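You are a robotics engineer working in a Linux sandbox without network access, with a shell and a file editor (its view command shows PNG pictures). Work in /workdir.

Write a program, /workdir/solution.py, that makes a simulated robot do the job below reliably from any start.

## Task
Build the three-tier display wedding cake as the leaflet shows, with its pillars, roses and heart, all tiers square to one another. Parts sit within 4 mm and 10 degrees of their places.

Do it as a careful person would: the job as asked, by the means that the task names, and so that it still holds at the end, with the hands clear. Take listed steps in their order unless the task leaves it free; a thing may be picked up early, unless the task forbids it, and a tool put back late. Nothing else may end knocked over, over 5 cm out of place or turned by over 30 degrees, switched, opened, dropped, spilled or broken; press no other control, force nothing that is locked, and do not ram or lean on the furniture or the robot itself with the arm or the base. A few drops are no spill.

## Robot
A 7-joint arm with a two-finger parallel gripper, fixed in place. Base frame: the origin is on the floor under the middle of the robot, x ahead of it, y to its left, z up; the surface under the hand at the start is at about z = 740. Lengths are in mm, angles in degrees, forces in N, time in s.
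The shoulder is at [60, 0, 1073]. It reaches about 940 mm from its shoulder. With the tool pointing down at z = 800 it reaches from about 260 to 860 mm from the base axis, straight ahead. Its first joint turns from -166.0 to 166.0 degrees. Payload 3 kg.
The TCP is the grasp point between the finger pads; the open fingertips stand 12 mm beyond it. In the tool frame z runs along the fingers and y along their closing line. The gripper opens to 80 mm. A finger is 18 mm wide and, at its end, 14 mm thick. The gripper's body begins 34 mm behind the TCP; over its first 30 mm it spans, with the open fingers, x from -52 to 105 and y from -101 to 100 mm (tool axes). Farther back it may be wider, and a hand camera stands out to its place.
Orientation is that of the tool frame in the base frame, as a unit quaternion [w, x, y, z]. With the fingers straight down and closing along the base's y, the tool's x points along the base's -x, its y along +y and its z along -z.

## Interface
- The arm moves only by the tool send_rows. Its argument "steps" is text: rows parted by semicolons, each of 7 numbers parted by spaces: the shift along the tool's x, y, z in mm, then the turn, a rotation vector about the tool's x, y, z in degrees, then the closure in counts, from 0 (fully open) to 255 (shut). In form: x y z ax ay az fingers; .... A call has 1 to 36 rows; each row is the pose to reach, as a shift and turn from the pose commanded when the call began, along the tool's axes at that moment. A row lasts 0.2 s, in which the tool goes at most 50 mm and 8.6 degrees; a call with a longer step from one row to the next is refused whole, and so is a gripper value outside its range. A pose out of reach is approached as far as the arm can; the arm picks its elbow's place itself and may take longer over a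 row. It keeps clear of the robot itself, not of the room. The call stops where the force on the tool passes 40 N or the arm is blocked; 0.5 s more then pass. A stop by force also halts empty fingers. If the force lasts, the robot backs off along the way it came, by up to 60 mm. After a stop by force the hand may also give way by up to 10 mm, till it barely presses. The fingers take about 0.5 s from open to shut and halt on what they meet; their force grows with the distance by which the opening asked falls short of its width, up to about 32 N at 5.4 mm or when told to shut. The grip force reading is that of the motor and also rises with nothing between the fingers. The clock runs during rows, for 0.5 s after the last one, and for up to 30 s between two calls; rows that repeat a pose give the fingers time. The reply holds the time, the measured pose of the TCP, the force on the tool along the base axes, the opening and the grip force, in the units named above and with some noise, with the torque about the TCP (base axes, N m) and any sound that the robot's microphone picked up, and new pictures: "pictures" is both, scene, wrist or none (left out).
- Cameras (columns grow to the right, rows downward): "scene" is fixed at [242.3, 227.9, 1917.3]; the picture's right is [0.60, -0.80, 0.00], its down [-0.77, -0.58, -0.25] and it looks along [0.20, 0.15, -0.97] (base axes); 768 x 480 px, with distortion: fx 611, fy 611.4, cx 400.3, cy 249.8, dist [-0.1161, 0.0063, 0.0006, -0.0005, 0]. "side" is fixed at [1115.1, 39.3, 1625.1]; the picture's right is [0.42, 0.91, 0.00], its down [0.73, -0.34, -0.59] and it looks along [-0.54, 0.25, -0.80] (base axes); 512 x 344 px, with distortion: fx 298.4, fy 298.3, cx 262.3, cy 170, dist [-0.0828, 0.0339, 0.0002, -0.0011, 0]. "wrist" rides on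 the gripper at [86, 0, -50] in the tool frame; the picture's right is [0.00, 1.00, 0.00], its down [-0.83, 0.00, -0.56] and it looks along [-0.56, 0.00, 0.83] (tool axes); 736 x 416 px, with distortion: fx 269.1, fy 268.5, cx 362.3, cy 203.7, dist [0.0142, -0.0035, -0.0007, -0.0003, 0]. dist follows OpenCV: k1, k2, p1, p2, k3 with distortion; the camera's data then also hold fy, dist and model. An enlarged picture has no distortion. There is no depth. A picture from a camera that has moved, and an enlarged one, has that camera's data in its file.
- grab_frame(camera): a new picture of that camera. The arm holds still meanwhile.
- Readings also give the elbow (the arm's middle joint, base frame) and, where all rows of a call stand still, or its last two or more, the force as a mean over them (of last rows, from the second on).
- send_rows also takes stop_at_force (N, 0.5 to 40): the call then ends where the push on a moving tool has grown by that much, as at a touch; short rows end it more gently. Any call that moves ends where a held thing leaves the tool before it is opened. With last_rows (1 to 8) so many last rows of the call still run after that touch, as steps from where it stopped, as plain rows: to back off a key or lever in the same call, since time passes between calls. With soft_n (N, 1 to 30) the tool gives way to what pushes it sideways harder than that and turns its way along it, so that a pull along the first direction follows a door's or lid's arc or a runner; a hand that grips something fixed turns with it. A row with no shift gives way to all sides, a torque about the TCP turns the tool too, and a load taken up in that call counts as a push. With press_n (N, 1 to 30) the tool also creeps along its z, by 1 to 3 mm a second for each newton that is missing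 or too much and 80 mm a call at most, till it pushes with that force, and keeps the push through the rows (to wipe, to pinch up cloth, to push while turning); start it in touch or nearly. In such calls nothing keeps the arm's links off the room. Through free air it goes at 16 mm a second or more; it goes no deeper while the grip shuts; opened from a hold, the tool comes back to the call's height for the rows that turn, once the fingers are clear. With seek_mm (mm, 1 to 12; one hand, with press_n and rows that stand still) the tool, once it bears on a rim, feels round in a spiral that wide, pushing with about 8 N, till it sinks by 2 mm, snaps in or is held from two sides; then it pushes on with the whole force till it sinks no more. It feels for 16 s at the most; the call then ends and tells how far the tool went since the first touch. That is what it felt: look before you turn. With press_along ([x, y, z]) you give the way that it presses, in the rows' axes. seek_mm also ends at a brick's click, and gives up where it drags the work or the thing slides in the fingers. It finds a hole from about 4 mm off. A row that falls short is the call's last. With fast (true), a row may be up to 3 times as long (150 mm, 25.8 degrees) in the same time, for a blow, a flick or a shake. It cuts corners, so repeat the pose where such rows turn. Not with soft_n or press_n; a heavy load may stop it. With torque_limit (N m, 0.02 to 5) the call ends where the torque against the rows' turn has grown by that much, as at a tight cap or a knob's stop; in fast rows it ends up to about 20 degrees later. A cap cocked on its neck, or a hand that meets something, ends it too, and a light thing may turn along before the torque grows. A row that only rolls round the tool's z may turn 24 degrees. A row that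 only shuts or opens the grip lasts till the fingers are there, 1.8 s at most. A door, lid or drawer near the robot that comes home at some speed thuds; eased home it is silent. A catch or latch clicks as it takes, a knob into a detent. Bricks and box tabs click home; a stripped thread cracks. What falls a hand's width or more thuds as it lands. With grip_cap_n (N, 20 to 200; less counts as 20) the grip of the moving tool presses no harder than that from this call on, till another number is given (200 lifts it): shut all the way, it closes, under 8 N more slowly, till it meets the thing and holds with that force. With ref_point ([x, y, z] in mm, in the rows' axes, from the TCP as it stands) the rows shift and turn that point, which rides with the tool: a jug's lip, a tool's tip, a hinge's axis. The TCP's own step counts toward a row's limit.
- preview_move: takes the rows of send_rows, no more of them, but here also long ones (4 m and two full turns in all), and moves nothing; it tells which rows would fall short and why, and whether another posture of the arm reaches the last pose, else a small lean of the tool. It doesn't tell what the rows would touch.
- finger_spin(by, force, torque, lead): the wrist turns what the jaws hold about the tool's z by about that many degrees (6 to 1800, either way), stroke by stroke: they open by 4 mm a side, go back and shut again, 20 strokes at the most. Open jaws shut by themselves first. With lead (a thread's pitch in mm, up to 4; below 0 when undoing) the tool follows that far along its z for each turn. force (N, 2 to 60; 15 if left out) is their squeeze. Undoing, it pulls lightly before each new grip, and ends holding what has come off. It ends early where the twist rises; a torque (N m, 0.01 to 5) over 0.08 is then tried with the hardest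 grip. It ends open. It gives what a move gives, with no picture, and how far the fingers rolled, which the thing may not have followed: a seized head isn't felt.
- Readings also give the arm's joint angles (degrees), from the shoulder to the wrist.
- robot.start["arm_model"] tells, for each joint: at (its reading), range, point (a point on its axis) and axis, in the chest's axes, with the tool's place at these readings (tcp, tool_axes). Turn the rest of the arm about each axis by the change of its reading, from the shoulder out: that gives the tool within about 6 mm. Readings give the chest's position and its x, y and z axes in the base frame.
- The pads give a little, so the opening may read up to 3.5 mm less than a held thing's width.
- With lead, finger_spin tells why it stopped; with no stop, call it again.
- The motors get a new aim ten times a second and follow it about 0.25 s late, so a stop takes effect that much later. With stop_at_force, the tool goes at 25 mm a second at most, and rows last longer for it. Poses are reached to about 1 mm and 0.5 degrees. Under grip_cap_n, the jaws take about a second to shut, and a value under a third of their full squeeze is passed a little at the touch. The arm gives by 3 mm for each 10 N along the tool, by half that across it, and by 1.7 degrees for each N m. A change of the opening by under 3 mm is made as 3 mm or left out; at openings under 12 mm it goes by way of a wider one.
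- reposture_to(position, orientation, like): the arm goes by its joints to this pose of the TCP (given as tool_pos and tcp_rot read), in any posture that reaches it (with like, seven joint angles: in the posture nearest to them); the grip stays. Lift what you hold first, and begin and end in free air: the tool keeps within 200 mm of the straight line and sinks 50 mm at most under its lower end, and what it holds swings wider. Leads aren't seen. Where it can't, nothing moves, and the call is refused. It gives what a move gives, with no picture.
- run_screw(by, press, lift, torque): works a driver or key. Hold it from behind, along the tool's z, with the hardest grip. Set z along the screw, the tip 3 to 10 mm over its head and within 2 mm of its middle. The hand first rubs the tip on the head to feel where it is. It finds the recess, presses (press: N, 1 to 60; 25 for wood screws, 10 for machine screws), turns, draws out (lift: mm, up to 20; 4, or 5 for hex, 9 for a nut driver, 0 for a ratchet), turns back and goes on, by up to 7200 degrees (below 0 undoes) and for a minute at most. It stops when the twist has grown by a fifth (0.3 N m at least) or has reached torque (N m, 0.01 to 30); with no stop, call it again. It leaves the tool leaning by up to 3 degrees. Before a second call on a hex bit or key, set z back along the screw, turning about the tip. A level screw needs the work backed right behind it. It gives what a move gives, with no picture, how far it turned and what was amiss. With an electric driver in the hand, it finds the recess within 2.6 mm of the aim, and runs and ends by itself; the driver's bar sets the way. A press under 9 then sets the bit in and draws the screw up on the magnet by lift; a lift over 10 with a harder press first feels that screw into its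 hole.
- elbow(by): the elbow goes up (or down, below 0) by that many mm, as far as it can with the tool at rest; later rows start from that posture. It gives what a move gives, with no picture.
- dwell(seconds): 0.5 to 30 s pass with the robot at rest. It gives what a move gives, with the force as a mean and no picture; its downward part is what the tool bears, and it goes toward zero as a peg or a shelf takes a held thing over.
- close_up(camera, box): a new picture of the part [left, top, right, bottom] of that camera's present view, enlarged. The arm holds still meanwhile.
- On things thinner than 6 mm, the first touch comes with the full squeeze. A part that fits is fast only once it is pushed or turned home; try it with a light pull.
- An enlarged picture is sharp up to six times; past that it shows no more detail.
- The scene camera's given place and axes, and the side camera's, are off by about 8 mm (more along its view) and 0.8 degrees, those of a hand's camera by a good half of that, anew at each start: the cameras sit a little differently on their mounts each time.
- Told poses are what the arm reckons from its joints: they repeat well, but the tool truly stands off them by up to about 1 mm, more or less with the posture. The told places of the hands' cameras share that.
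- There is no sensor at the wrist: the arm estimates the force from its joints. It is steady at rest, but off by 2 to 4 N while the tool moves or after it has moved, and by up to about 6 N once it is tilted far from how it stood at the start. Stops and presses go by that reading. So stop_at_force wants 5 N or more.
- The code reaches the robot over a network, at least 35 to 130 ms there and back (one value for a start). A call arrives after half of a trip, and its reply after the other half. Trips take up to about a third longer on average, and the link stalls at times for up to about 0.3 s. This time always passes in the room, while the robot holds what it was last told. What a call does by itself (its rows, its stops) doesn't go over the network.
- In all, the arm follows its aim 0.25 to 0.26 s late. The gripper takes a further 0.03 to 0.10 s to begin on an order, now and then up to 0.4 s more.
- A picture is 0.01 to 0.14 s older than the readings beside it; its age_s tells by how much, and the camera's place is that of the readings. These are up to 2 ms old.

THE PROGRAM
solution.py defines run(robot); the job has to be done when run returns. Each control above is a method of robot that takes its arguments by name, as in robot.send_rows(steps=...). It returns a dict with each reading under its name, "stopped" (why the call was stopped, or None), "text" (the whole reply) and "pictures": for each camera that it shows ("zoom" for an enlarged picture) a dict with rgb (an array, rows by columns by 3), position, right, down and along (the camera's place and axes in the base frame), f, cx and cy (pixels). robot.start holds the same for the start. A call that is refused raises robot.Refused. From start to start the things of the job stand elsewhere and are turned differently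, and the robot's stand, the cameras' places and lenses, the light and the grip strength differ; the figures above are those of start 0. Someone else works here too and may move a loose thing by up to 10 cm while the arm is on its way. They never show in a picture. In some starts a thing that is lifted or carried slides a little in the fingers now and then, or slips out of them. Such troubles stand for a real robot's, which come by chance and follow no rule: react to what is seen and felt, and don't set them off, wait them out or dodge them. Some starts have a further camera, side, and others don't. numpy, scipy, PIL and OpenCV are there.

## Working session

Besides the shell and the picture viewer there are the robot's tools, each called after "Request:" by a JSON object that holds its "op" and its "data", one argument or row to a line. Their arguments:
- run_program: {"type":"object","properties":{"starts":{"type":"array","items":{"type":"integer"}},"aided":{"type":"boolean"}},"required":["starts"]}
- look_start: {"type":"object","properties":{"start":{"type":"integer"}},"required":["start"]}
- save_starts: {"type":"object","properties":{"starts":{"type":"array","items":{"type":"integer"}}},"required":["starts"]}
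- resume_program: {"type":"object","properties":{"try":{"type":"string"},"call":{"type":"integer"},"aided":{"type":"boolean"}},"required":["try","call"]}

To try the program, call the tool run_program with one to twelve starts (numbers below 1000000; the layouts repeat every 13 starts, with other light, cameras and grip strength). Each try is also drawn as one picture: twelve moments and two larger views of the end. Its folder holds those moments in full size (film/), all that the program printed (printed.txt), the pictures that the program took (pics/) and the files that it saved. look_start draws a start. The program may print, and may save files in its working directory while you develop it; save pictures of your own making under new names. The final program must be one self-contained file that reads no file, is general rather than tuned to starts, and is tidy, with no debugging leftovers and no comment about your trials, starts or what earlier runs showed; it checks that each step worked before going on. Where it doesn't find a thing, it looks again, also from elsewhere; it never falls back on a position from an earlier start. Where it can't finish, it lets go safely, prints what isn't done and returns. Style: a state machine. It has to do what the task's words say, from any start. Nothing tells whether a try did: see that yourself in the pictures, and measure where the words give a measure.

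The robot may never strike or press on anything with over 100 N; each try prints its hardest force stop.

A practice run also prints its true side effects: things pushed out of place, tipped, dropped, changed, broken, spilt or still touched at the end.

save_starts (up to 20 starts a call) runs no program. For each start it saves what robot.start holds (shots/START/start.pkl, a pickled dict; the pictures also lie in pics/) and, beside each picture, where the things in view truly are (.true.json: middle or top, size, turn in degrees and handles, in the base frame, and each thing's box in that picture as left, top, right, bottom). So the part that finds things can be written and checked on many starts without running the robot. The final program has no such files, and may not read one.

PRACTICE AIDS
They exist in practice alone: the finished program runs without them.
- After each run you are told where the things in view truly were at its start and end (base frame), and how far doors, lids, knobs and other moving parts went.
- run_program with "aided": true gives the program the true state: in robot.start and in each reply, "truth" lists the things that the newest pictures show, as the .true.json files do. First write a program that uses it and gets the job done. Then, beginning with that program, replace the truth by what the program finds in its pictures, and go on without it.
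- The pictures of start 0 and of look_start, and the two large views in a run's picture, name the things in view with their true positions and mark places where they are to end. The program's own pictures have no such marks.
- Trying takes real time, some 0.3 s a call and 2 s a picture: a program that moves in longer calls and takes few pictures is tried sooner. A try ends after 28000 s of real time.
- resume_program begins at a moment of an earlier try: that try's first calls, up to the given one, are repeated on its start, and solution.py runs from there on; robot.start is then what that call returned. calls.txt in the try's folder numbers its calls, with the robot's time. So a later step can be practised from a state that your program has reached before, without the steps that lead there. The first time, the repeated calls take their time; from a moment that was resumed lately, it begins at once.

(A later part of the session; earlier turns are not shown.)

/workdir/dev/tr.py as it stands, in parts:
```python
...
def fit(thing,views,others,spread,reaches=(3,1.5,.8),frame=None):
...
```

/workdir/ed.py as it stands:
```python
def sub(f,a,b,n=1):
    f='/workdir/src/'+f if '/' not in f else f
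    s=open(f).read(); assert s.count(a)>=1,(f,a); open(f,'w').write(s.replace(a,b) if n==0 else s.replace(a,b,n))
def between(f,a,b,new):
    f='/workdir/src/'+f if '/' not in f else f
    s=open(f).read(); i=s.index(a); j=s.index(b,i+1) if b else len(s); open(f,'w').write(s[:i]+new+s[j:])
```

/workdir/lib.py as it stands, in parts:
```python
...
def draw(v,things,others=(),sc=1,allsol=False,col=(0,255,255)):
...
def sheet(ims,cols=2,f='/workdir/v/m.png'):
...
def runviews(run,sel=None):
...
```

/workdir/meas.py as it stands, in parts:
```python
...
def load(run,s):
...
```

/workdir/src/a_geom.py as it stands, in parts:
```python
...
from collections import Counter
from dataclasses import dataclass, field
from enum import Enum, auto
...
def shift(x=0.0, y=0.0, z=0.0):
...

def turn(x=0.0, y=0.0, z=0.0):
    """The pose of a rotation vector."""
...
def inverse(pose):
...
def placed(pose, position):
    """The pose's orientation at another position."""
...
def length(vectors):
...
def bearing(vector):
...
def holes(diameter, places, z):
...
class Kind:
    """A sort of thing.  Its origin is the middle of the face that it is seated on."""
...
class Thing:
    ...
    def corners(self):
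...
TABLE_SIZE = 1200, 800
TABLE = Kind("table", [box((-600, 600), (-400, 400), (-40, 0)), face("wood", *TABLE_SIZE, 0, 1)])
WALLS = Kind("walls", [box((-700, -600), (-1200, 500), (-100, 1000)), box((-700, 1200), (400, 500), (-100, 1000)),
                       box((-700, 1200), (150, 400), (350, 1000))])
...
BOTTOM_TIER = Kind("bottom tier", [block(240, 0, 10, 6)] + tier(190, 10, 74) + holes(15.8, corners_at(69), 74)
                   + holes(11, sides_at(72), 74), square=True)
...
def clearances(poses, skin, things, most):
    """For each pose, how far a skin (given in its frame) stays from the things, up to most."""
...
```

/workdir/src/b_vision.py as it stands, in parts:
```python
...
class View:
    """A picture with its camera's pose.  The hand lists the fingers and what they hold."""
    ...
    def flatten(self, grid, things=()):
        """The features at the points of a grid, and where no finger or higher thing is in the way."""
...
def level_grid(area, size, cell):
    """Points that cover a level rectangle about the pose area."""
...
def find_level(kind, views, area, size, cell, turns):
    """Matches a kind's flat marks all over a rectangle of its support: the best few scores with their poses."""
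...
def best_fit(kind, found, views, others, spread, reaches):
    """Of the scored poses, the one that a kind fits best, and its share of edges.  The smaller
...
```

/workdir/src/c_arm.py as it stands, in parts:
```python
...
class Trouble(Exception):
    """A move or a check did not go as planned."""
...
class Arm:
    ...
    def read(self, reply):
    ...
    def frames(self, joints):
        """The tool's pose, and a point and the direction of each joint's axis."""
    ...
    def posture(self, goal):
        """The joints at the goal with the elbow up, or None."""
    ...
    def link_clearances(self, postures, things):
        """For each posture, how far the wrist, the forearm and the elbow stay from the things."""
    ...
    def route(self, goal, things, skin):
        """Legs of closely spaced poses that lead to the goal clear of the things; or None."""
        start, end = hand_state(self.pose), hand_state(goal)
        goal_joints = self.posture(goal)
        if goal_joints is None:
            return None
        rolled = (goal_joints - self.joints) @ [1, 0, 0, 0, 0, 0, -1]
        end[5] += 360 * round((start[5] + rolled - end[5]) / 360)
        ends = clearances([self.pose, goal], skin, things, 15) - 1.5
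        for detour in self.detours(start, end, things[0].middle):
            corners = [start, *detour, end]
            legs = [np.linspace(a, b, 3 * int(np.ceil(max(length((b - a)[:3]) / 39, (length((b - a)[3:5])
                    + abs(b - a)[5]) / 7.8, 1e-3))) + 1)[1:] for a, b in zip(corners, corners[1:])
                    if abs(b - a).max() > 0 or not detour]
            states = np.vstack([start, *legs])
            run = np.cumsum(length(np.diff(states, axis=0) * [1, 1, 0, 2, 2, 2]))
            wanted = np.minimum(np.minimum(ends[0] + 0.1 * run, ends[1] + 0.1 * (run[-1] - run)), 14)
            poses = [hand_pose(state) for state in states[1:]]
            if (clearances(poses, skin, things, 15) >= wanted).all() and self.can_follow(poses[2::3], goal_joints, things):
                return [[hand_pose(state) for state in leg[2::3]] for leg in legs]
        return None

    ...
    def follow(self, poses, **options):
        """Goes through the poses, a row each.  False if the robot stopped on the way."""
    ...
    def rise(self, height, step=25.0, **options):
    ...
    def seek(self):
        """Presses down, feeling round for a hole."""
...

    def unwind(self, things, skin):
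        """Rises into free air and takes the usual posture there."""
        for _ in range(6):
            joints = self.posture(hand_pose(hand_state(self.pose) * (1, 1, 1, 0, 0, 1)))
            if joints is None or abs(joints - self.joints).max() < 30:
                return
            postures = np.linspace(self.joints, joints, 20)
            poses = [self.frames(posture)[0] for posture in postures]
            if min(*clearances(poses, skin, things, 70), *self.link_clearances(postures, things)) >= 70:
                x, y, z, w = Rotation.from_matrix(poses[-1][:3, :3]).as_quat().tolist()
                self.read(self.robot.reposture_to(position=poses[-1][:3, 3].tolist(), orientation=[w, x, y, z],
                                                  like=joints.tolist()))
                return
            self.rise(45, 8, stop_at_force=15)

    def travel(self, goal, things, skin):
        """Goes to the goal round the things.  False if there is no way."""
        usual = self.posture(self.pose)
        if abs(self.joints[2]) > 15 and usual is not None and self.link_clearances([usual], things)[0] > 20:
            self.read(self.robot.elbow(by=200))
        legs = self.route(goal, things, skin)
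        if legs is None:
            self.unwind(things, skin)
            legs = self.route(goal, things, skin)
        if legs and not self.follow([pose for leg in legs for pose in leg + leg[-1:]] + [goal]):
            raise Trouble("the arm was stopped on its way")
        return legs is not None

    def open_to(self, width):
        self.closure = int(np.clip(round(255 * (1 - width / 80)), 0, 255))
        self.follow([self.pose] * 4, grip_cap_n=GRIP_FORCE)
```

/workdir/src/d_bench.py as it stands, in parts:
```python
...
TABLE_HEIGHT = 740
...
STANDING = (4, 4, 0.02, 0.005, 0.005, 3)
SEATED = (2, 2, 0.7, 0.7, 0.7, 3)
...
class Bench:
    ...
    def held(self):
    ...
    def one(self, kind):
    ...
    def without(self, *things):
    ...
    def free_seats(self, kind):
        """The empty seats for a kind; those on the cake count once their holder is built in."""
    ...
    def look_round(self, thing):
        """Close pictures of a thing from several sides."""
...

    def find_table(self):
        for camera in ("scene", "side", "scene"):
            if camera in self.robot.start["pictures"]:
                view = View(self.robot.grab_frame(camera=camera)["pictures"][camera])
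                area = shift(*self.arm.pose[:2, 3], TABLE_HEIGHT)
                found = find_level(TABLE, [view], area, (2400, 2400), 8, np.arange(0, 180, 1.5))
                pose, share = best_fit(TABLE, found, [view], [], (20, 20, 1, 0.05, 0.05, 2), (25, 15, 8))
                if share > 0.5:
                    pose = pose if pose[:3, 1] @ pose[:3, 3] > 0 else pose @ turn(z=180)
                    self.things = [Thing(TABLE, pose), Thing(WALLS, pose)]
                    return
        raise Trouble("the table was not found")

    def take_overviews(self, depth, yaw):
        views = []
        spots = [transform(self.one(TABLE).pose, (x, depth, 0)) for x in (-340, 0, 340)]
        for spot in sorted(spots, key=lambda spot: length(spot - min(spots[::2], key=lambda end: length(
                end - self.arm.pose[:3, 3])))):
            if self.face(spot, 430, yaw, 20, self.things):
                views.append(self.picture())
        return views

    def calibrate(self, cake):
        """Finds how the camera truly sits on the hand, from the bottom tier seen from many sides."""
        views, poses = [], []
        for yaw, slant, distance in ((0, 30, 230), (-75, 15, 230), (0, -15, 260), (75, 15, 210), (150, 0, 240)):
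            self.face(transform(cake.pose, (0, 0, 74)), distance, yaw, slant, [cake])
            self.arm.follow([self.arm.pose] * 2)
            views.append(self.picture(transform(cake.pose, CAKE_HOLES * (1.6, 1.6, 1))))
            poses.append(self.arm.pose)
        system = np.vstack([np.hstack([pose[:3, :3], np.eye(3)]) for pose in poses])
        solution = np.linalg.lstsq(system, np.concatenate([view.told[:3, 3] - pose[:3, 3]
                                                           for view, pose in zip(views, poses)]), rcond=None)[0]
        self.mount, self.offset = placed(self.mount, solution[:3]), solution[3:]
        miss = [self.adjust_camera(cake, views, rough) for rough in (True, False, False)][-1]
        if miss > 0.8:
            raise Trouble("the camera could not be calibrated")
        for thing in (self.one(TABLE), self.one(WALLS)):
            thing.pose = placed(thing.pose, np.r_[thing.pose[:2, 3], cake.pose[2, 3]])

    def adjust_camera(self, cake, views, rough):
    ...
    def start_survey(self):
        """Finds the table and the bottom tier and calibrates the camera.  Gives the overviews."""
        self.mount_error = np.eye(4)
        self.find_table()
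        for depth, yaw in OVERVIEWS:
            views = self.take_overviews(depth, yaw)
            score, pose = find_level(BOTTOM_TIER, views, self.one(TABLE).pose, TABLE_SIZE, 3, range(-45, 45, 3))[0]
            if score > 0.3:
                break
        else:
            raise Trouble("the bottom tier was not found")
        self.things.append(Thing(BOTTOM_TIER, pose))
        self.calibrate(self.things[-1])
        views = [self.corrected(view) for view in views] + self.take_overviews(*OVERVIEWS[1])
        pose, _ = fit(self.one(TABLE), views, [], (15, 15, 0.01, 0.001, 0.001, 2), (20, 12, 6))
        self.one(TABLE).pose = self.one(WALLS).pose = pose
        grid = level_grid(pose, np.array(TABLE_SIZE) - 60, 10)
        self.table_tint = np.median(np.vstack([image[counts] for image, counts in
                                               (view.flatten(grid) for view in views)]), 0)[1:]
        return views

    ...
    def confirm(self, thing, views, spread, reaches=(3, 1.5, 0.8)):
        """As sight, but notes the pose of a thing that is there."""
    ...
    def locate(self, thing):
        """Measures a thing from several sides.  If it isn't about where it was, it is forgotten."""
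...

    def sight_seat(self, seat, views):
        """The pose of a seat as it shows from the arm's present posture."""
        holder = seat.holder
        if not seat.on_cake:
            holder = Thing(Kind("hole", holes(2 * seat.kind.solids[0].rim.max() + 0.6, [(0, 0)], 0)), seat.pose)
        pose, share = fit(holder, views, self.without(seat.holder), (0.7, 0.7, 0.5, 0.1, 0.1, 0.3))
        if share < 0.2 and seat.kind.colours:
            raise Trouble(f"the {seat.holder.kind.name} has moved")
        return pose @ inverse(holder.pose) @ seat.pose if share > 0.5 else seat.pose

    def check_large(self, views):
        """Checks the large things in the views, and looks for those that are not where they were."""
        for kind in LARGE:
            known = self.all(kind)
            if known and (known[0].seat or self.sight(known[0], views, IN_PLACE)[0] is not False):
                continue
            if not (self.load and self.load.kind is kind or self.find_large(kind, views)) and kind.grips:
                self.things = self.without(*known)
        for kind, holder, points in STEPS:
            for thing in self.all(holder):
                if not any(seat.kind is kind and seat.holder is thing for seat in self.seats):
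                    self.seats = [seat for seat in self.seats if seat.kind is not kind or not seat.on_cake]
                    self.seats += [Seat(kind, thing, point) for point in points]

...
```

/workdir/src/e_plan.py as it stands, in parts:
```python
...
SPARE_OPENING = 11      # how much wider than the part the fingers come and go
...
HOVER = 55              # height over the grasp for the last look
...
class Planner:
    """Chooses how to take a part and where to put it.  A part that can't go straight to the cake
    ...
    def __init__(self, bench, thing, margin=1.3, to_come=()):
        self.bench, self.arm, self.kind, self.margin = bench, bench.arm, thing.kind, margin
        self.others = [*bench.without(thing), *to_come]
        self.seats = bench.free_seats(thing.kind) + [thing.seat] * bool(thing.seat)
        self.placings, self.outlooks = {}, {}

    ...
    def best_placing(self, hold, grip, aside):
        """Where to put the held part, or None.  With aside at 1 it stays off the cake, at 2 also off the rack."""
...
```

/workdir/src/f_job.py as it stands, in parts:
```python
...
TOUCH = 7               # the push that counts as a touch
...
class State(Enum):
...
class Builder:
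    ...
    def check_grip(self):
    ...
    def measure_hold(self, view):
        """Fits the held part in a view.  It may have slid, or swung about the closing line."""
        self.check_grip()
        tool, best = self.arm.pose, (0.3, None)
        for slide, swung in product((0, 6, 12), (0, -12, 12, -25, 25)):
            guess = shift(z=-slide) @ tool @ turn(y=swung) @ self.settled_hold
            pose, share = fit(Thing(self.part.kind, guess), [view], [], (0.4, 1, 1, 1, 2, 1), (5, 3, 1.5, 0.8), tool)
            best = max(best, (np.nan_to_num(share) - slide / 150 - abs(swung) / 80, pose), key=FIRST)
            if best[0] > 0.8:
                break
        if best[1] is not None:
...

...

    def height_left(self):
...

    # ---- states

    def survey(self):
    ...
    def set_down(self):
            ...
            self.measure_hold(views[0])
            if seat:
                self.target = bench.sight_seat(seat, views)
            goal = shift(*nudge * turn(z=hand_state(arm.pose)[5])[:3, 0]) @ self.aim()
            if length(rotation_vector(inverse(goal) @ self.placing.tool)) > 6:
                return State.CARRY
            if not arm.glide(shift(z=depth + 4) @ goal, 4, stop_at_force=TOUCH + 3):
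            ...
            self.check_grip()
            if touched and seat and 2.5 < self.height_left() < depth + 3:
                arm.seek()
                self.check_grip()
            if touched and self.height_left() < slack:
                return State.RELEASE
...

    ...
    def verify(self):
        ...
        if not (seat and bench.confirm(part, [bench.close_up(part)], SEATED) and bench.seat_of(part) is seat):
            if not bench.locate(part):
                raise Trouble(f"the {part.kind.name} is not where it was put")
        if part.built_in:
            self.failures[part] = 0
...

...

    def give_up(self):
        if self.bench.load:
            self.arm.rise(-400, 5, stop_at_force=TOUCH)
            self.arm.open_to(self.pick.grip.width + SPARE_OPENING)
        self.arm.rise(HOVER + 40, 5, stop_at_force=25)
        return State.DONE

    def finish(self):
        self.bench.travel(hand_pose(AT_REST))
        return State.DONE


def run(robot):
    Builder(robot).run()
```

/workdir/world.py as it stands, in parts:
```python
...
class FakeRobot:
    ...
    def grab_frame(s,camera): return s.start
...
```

```bash
cd /workdir && cat > tabledata.py <<'E'
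from lib import *
TRUE={}
for d in sorted(glob.glob('/workdir/runs/01[1457]_*')):
    n=int(d.split('start')[1])
    try: L=pickle.load(open(d+'/log.pkl','rb'))
    except Exception: continue
    TRUE.setdefault(n%13,[]).append((n,L['views'][-1]['things'][0][1]))
def starts():
    for d in sorted(glob.glob('/workdir/shots/*'),key=lambda d:int(d.split('/')[-1])):
        yield int(d.split('/')[-1]),pickle.load(open(d+'/start.pkl','rb'))
if __name__=='__main__':
    for k in sorted(TRUE): print(k,[(n,np.round(T[:2,3]).tolist(),round(bearing(T[:3,0]))) for n,T in TRUE[k]])
E
python3 tabledata.py | cut -c1-200; cat > t.py <<'E'
from tabledata import *
for n,s in starts():
    if n<1000: continue
    v=View(s['pictures']['scene']); area=shift(*s['tool_pos'][:2],740)
    found=find_level(TABLE,[v],area,(2400,2400),8,np.arange(0,180,1.5))
    p,sh=best_fit(TABLE,found,[v],[],(20,20,1,.05,.05,2),(25,15,8))
    e=length((p-TRUE[n%13][0][1])[:2,3]) if p is not None else -1
    print('%d/%d:%.0f(%.2f)'%(n,n%13,e,sh),end=' ')
E
time python3 t.py
```

```text
0 [(0, [602.0, 509.0], -45), (26, [599.0, 511.0], -45)]
1 [(1, [606.0, 438.0], -45), (27, [603.0, 438.0], -45)]
2 [(2, [674.0, 509.0], -45), (28, [671.0, 512.0], -45)]
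3 [(55, [461.0, 580.0], -45)]
4 [(4, [663.0, 570.0], -45), (30, [676.0, 579.0], -45)]
5 [(5, [532.0, 437.0], -45), (44, [524.0, 434.0], -44), (44, [530.0, 440.0], -45)]
6 [(6, [457.0, 582.0], -45), (32, [462.0, 579.0], -45), (45, [460.0, 580.0], -45)]
7 [(7, [567.0, 544.0], -45), (46, [533.0, 561.0], -43)]
8 [(8, [539.0, 430.0], -45), (47, [537.0, 432.0], -45), (47, [536.0, 432.0], -45)]
9 [(9, [483.0, 473.0], -46), (48, [493.0, 476.0], -45), (48, [493.0, 476.0], -45)]
10 [(10, [624.0, 542.0], -45), (49, [637.0, 544.0], -45)]
11 [(11, [602.0, 510.0], -45), (50, [602.0, 509.0], -45), (50, [449.0, 349.0], -45)]
12 [(12, [614.0, 499.0], -45), (38, [583.0, 494.0], -45), (51, [604.0, 509.0], -45)]
1000/12:15(0.62) 1001/0:21(0.71) 1002/1:18(0.85) 1003/2:7(0.63) 1004/3:21(0.78) 1005/4:22(0.79) 1006/5:9(0.67) 1007/6:21(0.86) 1008/7:5(0.64) 1009/8:20(0.85) 1010/9:214(0.67) 1011/10:13(0.82) 1012/11:9(0.85) 1013/12:18(0.78) 1014/0:23(0.59) 1015/1:21(0.57) 1016/2:33(0.79) 1017/3:9(0.87) 1018/4:24(0.69) 1019/5:349(0.67) 1020/6:13(0.76) 1021/7:8(0.80) 1022/8:36(0.90) 1023/9:9(0.77) 1024/10:27(0.85) 1025/11:19(0.60) 1026/12:13(0.72) 1027/0:14(0.65) 1028/1:17(0.83) 1029/2:5(0.72) 1030/3:30(0.90) 1031/4:34(0.70) 1032/5:17(0.59) 1033/6:2(0.91) 1034/7:16(0.75) 1035/8:20(0.68) 1036/9:25(0.89) 1037/10:22(0.57) 1038/11:22(0.69) 1039/12:42(0.84) 1040/0:31(0.67) 1041/1:105(0.82) 1042/2:20(0.87) 1043/3:17(0.61) 1044/4:23(0.98) 1045/5:27(0.84) 1046/6:10(0.73) 1047/7:13(0.65) 1048/8:21(0.80) 1049/9:18(0.69) 1050/10:24(0.58) 1051/11:14(0.51) 1052/12:69(0.73) 1053/0:7(0.76) 1054/1:35(0.72) 1055/2:22(0.73) 1056/3:23(0.81) 1057/4:17(0.76) 1058/5:15(0.69) 1059/6:19(0.59) 
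real	1m3.739s
user	1m3.766s
sys	0m0.072s
```

```bash
cd /workdir && cat > t.py <<'E'
from tabledata import *
ims=[]
for n,s in starts():
    if n not in (1010,1019,1041,1052,1039,1051): continue
    v=View(s['pictures']['scene']); area=shift(*s['tool_pos'][:2],740)
    found=find_level(TABLE,[v],area,(2400,2400),8,np.arange(0,180,1.5))
    p,sh=best_fit(TABLE,found,[v],[],(20,20,1,.05,.05,2),(25,15,8))
    ims.append(cv2.resize(draw(v,[Thing(TABLE,p)]),None,fx=.66,fy=.66,interpolation=cv2.INTER_AREA))
sheet(ims,3)
E
python3 t.py
```

```text
(no output)
```

View /workdir/v/m.png

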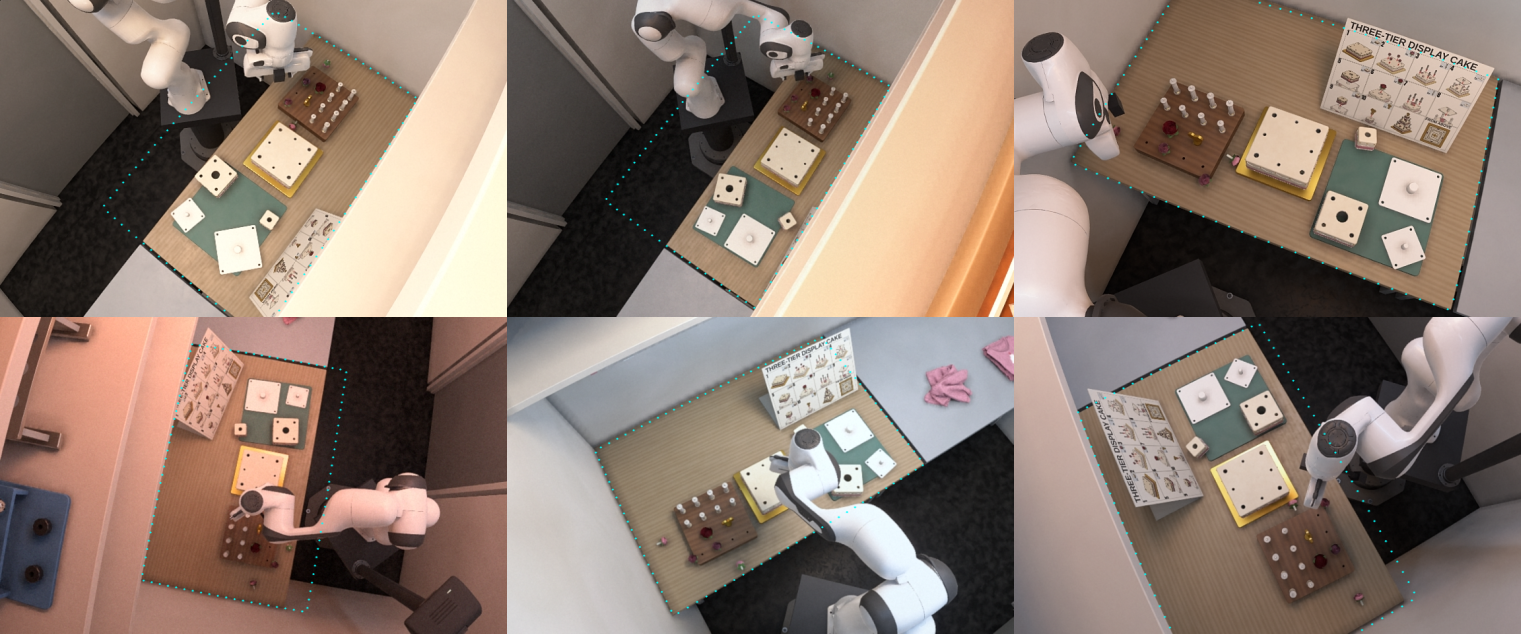

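```bash
cd /workdir && cat > t.py <<'E'
from tabledata import *
def find_table(views,area,size,turns):
    score,pose=find_level(TABLE,views,area,(size,size),8,turns)[0]
    pose = pose if pose[:3, 1] @ pose[:3, 3] > 0 else pose @ turn(z=180)
    grid=level_grid(pose,(TABLE_SIZE[0],TABLE_SIZE[1]+200),4)
    images,counts=map(np.array,zip(*(v.flatten(grid) for v in views)))
    images[...,0]=np.log(images[...,0])/4
    usual=np.median(images[:,-125:-25][counts[:,-125:-25]],0)
    wood=(counts&(length(images-usual)<.12)).sum((0,2))/(counts.sum((0,2))+1)
    front=np.argmax(wood[6:]-wood[:-6])+3
    pose=pose@shift(y=4*front-100)
    p,sh=fit(Thing(TABLE,pose),views,[],(10,10,.01,.001,.001,1),(15,8,5))
    return p,sh,score,4*front-100
if sys.argv[1]=='s':
  for n,s in starts():
    if n<1000: continue
    v=View(s['pictures']['scene']); area=shift(*s['tool_pos'][:2],740)
    p,sh,sc,d=find_table([v],area,2400,np.arange(0,180,1.5))
    e=(inverse(TRUE[n%13][0][1])@p)[:2,3]
    print('%d:%.0f,%.0f(%.2f %.2f %d)'%(n,*e,sh,sc,d),end=' ')
else:
  out={}
  for d in sorted(glob.glob('/workdir/runs/01[457]_*')):
    r=d.split('/')[-1]; n=int(r.split('start')[1])
    if r=='015_start44': continue
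    V,L=runviews(r,[0,1,2,8,9,10]); T=L['views'][8]['things'][0][1]
    p,sh,sc,d=find_table(V,T,2000,np.arange(-6,6.1,1))
    out.setdefault(n%13,[]).append('%d:%.0f,%.0f,%.1f(%.2f %.2f %d)'%(n,*p[:2,3],bearing(p[:3,0]),sh,sc,d))
  for k in sorted(out): print(k,*out[k])
E
python3 t.py s > v/a.txt & python3 t.py w; wait; cat v/a.txt
```

```text
0 26:599,511,-44.8(0.75 0.52 0)
1 27:603,438,-45.1(0.80 0.50 -4)
2 28:671,513,-44.6(0.55 0.50 0)
3 55:461,580,-45.0(0.80 0.50 -12)
4 30:676,579,-45.3(0.69 0.53 -8)
5 44:530,440,-44.9(0.80 0.50 -4)
6 32:462,579,-45.1(0.81 0.52 -4) 45:460,580,-45.0(0.81 0.52 -12)
7 46:567,544,-45.1(0.82 0.48 0)
8 47:529,440,-44.7(0.66 0.51 -4) 47:529,440,-44.6(0.63 0.50 -4)
9 48:493,476,-44.6(0.61 0.49 -4) 48:493,476,-44.5(0.53 0.49 -4)
10 49:637,544,-45.0(0.79 0.52 12)
11 50:602,509,-44.9(0.83 0.49 -8) 50:606,504,-45.5(0.76 0.41 0)
12 38:600,511,-44.8(0.74 0.48 8) 51:604,509,-45.1(0.84 0.50 0)
1000:-12,9(0.65 0.45 -8) 1001:12,-15(0.75 0.47 0) 1002:-12,14(0.79 0.38 -12) 1003:-4,5(0.65 0.46 -12) 1004:19,6(0.78 0.44 8) 1005:-9,20(0.79 0.44 -12) 1006:8,-6(0.62 0.43 -12) 1007:-19,9(0.81 0.39 -12) 1008:-1,6(0.56 0.44 -4) 1009:-22,0(0.58 0.38 -8) 1010:17,14(0.58 0.25 228) 1011:-2,14(0.72 0.43 8) 1012:0,-9(0.74 0.42 -12) 1013:-17,-5(0.66 0.37 -4) 1014:-7,14(0.73 0.39 -8) 1015:17,-12(0.56 0.41 -8) 1016:-28,15(0.70 0.31 -12) 1017:10,-3(0.65 0.44 0) 1018:-3,24(0.66 0.32 0) 1019:-11,-3(0.46 0.24 352) 1020:-4,-12(0.76 0.44 -8) 1021:-1,8(0.81 0.39 -4) 1022:-33,-13(0.88 0.35 0) 1023:1,9(0.74 0.41 4) 1024:27,1(0.82 0.46 0) 1025:-20,-11(0.61 0.37 -12) 1026:-0,13(0.67 0.40 -4) 1027:-3,-13(0.67 0.45 -4) 1028:-15,-8(0.73 0.41 0) 1029:-1,10(0.62 0.38 0) 1030:28,12(0.70 0.33 0) 1031:24,23(0.71 0.41 -4) 1032:15,-11(0.59 0.24 4) 1033:2,-0(0.88 0.31 0) 1034:-16,4(0.63 0.42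 4) 1035:-1,-18(0.88 0.49 4) 1036:21,8(0.67 0.49 -8) 1037:17,-0(0.61 0.42 -8) 1038:14,18(0.56 0.37 -4) 1039:-41,7(0.70 0.38 0) 1040:-30,7(0.68 0.46 -12) 1041:30,1(0.61 0.31 4) 1042:-13,15(0.85 0.45 -12) 1043:-9,15(0.57 0.32 -20) 1044:14,19(0.90 0.35 4) 1045:7,-26(0.79 0.44 8) 1046:6,-8(0.72 0.37 -4) 1047:9,13(0.51 0.39 -4) 1048:-19,-10(0.74 0.40 -8) 1049:14,12(0.57 0.49 -12) 1050:27,-3(0.47 0.42 0) 1051:3,-12(0.53 0.45 -8) 1052:-36,-13(0.62 0.23 56) 1053:-6,-2(0.61 0.35 -20) 1054:-31,-8(0.79 0.44 -4) 1055:21,1(0.42 0.40 0) 1056:-8,-22(0.81 0.46 -4) 1057:-9,14(0.66 0.40 -8) 1058:-14,14(0.49 0.47 -4) 1059:-5,17(0.56 0.36 -12) 
```

```bash
cd /workdir && cat > t2.py <<'E'
from ed import *
between('d_bench.py','    def find_table(self):','    def take_overviews','''    def fit_table(self, views, area, turns):
        """Finds the table near the pose area, and gives whether it did.  Its front edge says how far
        back it stands, for a cabinet may hide the back edge."""
        score, pose = find_level(TABLE, views, area, (2400, 2400), 8, turns)[0]
        pose = pose if pose[:3, 1] @ pose[:3, 3] > 0 else pose @ turn(z=180)
        grid = level_grid(pose, np.add(TABLE_SIZE, (0, 200)), 4)
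        images, counts = map(np.array, zip(*(view.flatten(grid) for view in views)))
        if score < 0.15 or not counts[:, 125:225].any():
            return False
        images[..., 0] = np.log(images[..., 0]) / 4
        usual = np.median(images[:, 125:225][counts[:, 125:225]], 0)
        wood = (counts & (length(images - usual) < 0.12)).sum((0, 2)) / (counts.sum((0, 2)) + 1)
        pose = pose @ shift(y=4 * (np.argmax(wood[6:] - wood[:-6]) + 3) - 100)
        pose, share = fit(Thing(TABLE, pose), views, [], (10, 10, 0.01, 0.001, 0.001, 1), (15, 8, 5))
        if share > 0.33:
            self.things[:2] = Thing(TABLE, pose), Thing(WALLS, pose)
        return share > 0.33

    def find_table(self):
        self.things = []
        for camera in ("scene", "side", "wrist"):
            if camera in self.robot.start["pictures"]:
                view = View(self.robot.grab_frame(camera=camera)["pictures"][camera])
                if self.fit_table([view], shift(*self.arm.pose[:2, 3], TABLE_HEIGHT), np.arange(0, 180, 1.5)):
                    return
        raise Trouble("the table was not found")

''')
sub('d_bench.py','''        for thing in (self.one(TABLE), self.one(WALLS)):
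            thing.pose = placed(thing.pose, np.r_[thing.pose[:2, 3], cake.pose[2, 3]])
''','')
between('d_bench.py','        pose, _ = fit(self.one(TABLE), views, [], (15','        self.table_tint = np.median','''        area = self.one(TABLE).pose
        if not self.fit_table(views, placed(area, np.r_[area[:2, 3], self.one(BOTTOM_TIER).pose[2, 3]]), range(-6, 7)):
            raise Trouble("the table's edges were not seen")
        grid = level_grid(self.one(TABLE).pose, np.subtract(TABLE_SIZE, 60), 10)
''')
between('d_bench.py','    def sight_seat','    def check_large','''    def sight_seat(self, seat, views):
        """The pose of a seat as it shows from the arm's present posture.  Notes it if the holder has shifted."""
        holder = seat.holder
        if not seat.on_cake:
            holder = Thing(Kind("hole", holes(2 * seat.kind.solids[0].rim.max() + 0.6, [(0, 0)], 0)), seat.pose)
        pose, share = fit(holder, views, self.without(seat.holder), (0.7, 0.7, 0.5, 0.1, 0.1, 0.3), (5, 3, 1.5, 0.8))
        if share < 0.2 and seat.kind.colours:
            raise Trouble(f"the {seat.holder.kind.name} has moved")
        if not share > 0.5:
            return seat.pose
        seen = pose @ inverse(holder.pose) @ seat.pose
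        if seat.on_cake and length((seen - seat.pose)[:2, 3]) > 2:
            self.confirm(holder, views, SEATED if holder.seat else STANDING)
        return seen

''')
sub('e_plan.py','''        self.seats = bench.free_seats(thing.kind) + [thing.seat] * bool(thing.seat)
''','''        strays = [other for other in self.others if other.kind.colours and not other.seat and other not in to_come]
        self.seats = [seat for seat in bench.free_seats(thing.kind) + [thing.seat] * bool(thing.seat)
                      if clearances([seat.pose], thing.kind.skin, strays, 1)[0] > 0]
''')
sub('c_arm.py','[1, 0, 0, 0, 0, 0, -1]','[1, 0, 1, 0, 0, 0, -1]')
between('c_arm.py','    def unwind','    def open_to','''    def unwind(self, things, skin):
        """Takes the usual posture in free air: with the upper arm upright, the tool hardly moves for it."""
        joints = np.array([bearing(things[0].middle), 0, 0, 100, 0, 80, self.limits[6].mean()])
        goal = self.frames(joints)[0]
        self.follow_route(goal, things, skin)
        for _ in range(6):
            if abs(joints - self.joints).max() < 30:
                return
            postures = np.linspace(self.joints, joints, 20)
            poses = [self.frames(posture)[0] for posture in postures]
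            if min(*clearances(poses, skin, things, 70), *self.link_clearances(postures, things)) >= 70:
                x, y, z, w = Rotation.from_matrix(goal[:3, :3]).as_quat().tolist()
                with suppress(self.robot.Refused):
                    return self.read(self.robot.reposture_to(position=goal[:3, 3].tolist(), orientation=[w, x, y, z],
                                                             like=joints.tolist()))
            self.rise(min(45, goal[2, 3] - self.pose[2, 3]), 8, stop_at_force=15)

    def follow_route(self, goal, things, skin):
        legs = self.route(goal, things, skin)
        if legs and not self.follow([pose for leg in legs for pose in leg + leg[-1:]] + [goal]):
            raise Trouble("the arm was stopped on its way")
        return legs is not None

    def travel(self, goal, things, skin):
        """Goes to the goal round the things.  False if there is no way."""
        usual = self.posture(self.pose)
        if 15 < abs(self.joints[2]) < 60 and usual is not None and self.link_clearances([usual], things)[0] > 20:
            self.read(self.robot.elbow(by=200))
        if abs(self.joints[2]) < 60 and self.follow_route(goal, things, skin):
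            return True
        self.unwind(things, skin)
        return self.follow_route(goal, things, skin)

''')
sub('a_geom.py','from dataclasses','from contextlib import suppress\nfrom dataclasses')
sub('f_job.py','            if best[0] > 0.8:','            if best[0] > 0.6:')
sub('f_job.py','''            if touched and seat and 2.5 < self.height_left() < depth + 3:
                arm.seek()
                self.check_grip()
''','''            if touched and seat:
                self.ease_in()
''')
sub('f_job.py','''    # ---- states
''','''    def ease_in(self):
        """Helps a part on that has stopped on the rim or in the mouth of its seat.  The hand gives way
        toward the middle at each stop, so each push starts from where the last one ended."""
        before = self.part.kind.depth - 2.5
        if before < self.height_left() < before + 6:
            self.arm.seek()
        while 2.5 < self.height_left() < before:
            before = self.height_left() - 0.5
            self.arm.rise(-before - 4, 1.5, stop_at_force=2 * TOUCH)
        self.check_grip()

    # ---- states
''')
sub('f_job.py','''            if not bench.locate(part):
                raise Trouble(f"the {part.kind.name} is not where it was put")
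''','''            if seat:
                bench.confirm(seat.holder, bench.look_round(seat.holder), SEATED if seat.holder.seat else STANDING)
            if not bench.locate(part):
                raise Trouble(f"the {part.kind.name} is not where it was put")
''')
between('f_job.py','    def give_up','    def finish','''    def give_up(self):
        arm, bench = self.arm, self.bench
        if bench.load:
            placing = Planner(bench, self.part, 0.2).best_placing(self.hold, self.pick.grip, 2)
            with suppress(Trouble):
                if placing:
                    bench.travel(shift(z=15) @ placing.tool)
            if not arm.rise(TABLE_HEIGHT - 10 - bench.held.corners[:, 2].min(), 5, stop_at_force=TOUCH):
                arm.open_to(self.pick.grip.width + SPARE_OPENING)
        arm.rise(HOVER + 40, 5, stop_at_force=25)
        return State.DONE

''')
E
python3 t2.py && ./mk.sh log tr; python3 -c "import solution"; rm -f debug.txt; grep -n "def push_home" -B3 -A3 runs/015_start47/solution.py | head -5; grep -n "push_home" runs/015_start47/solution.py; grep -hE -A3 "STOP.*row" runs/017_start4[478]/debug.txt | grep -A3 -B3 "fingers met" | cut -c1-200
```

```text
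1574-    def height_left(self):
1575-        return (self.arm.pose - self.aim())[2, 3]
1576-
1577:    def push_home(self):
1578-        """Eases a part on that has stopped in the mouth of its seat.  The hand gives way toward the
1577:    def push_home(self):
1697:                self.push_home()
[56 v21 cpu34] STOP send_rows stopped in row 10: the force on the tool changed by as much as was ask [40.1, 623.1, 777.0] [-0.5, -1.1, 0.4]
[56 v21 cpu34]    TROUBLE Trouble('the fingers met something')
[56 v21 cpu34] == recover 
[57 v21 cpu34] == survey 
--
```

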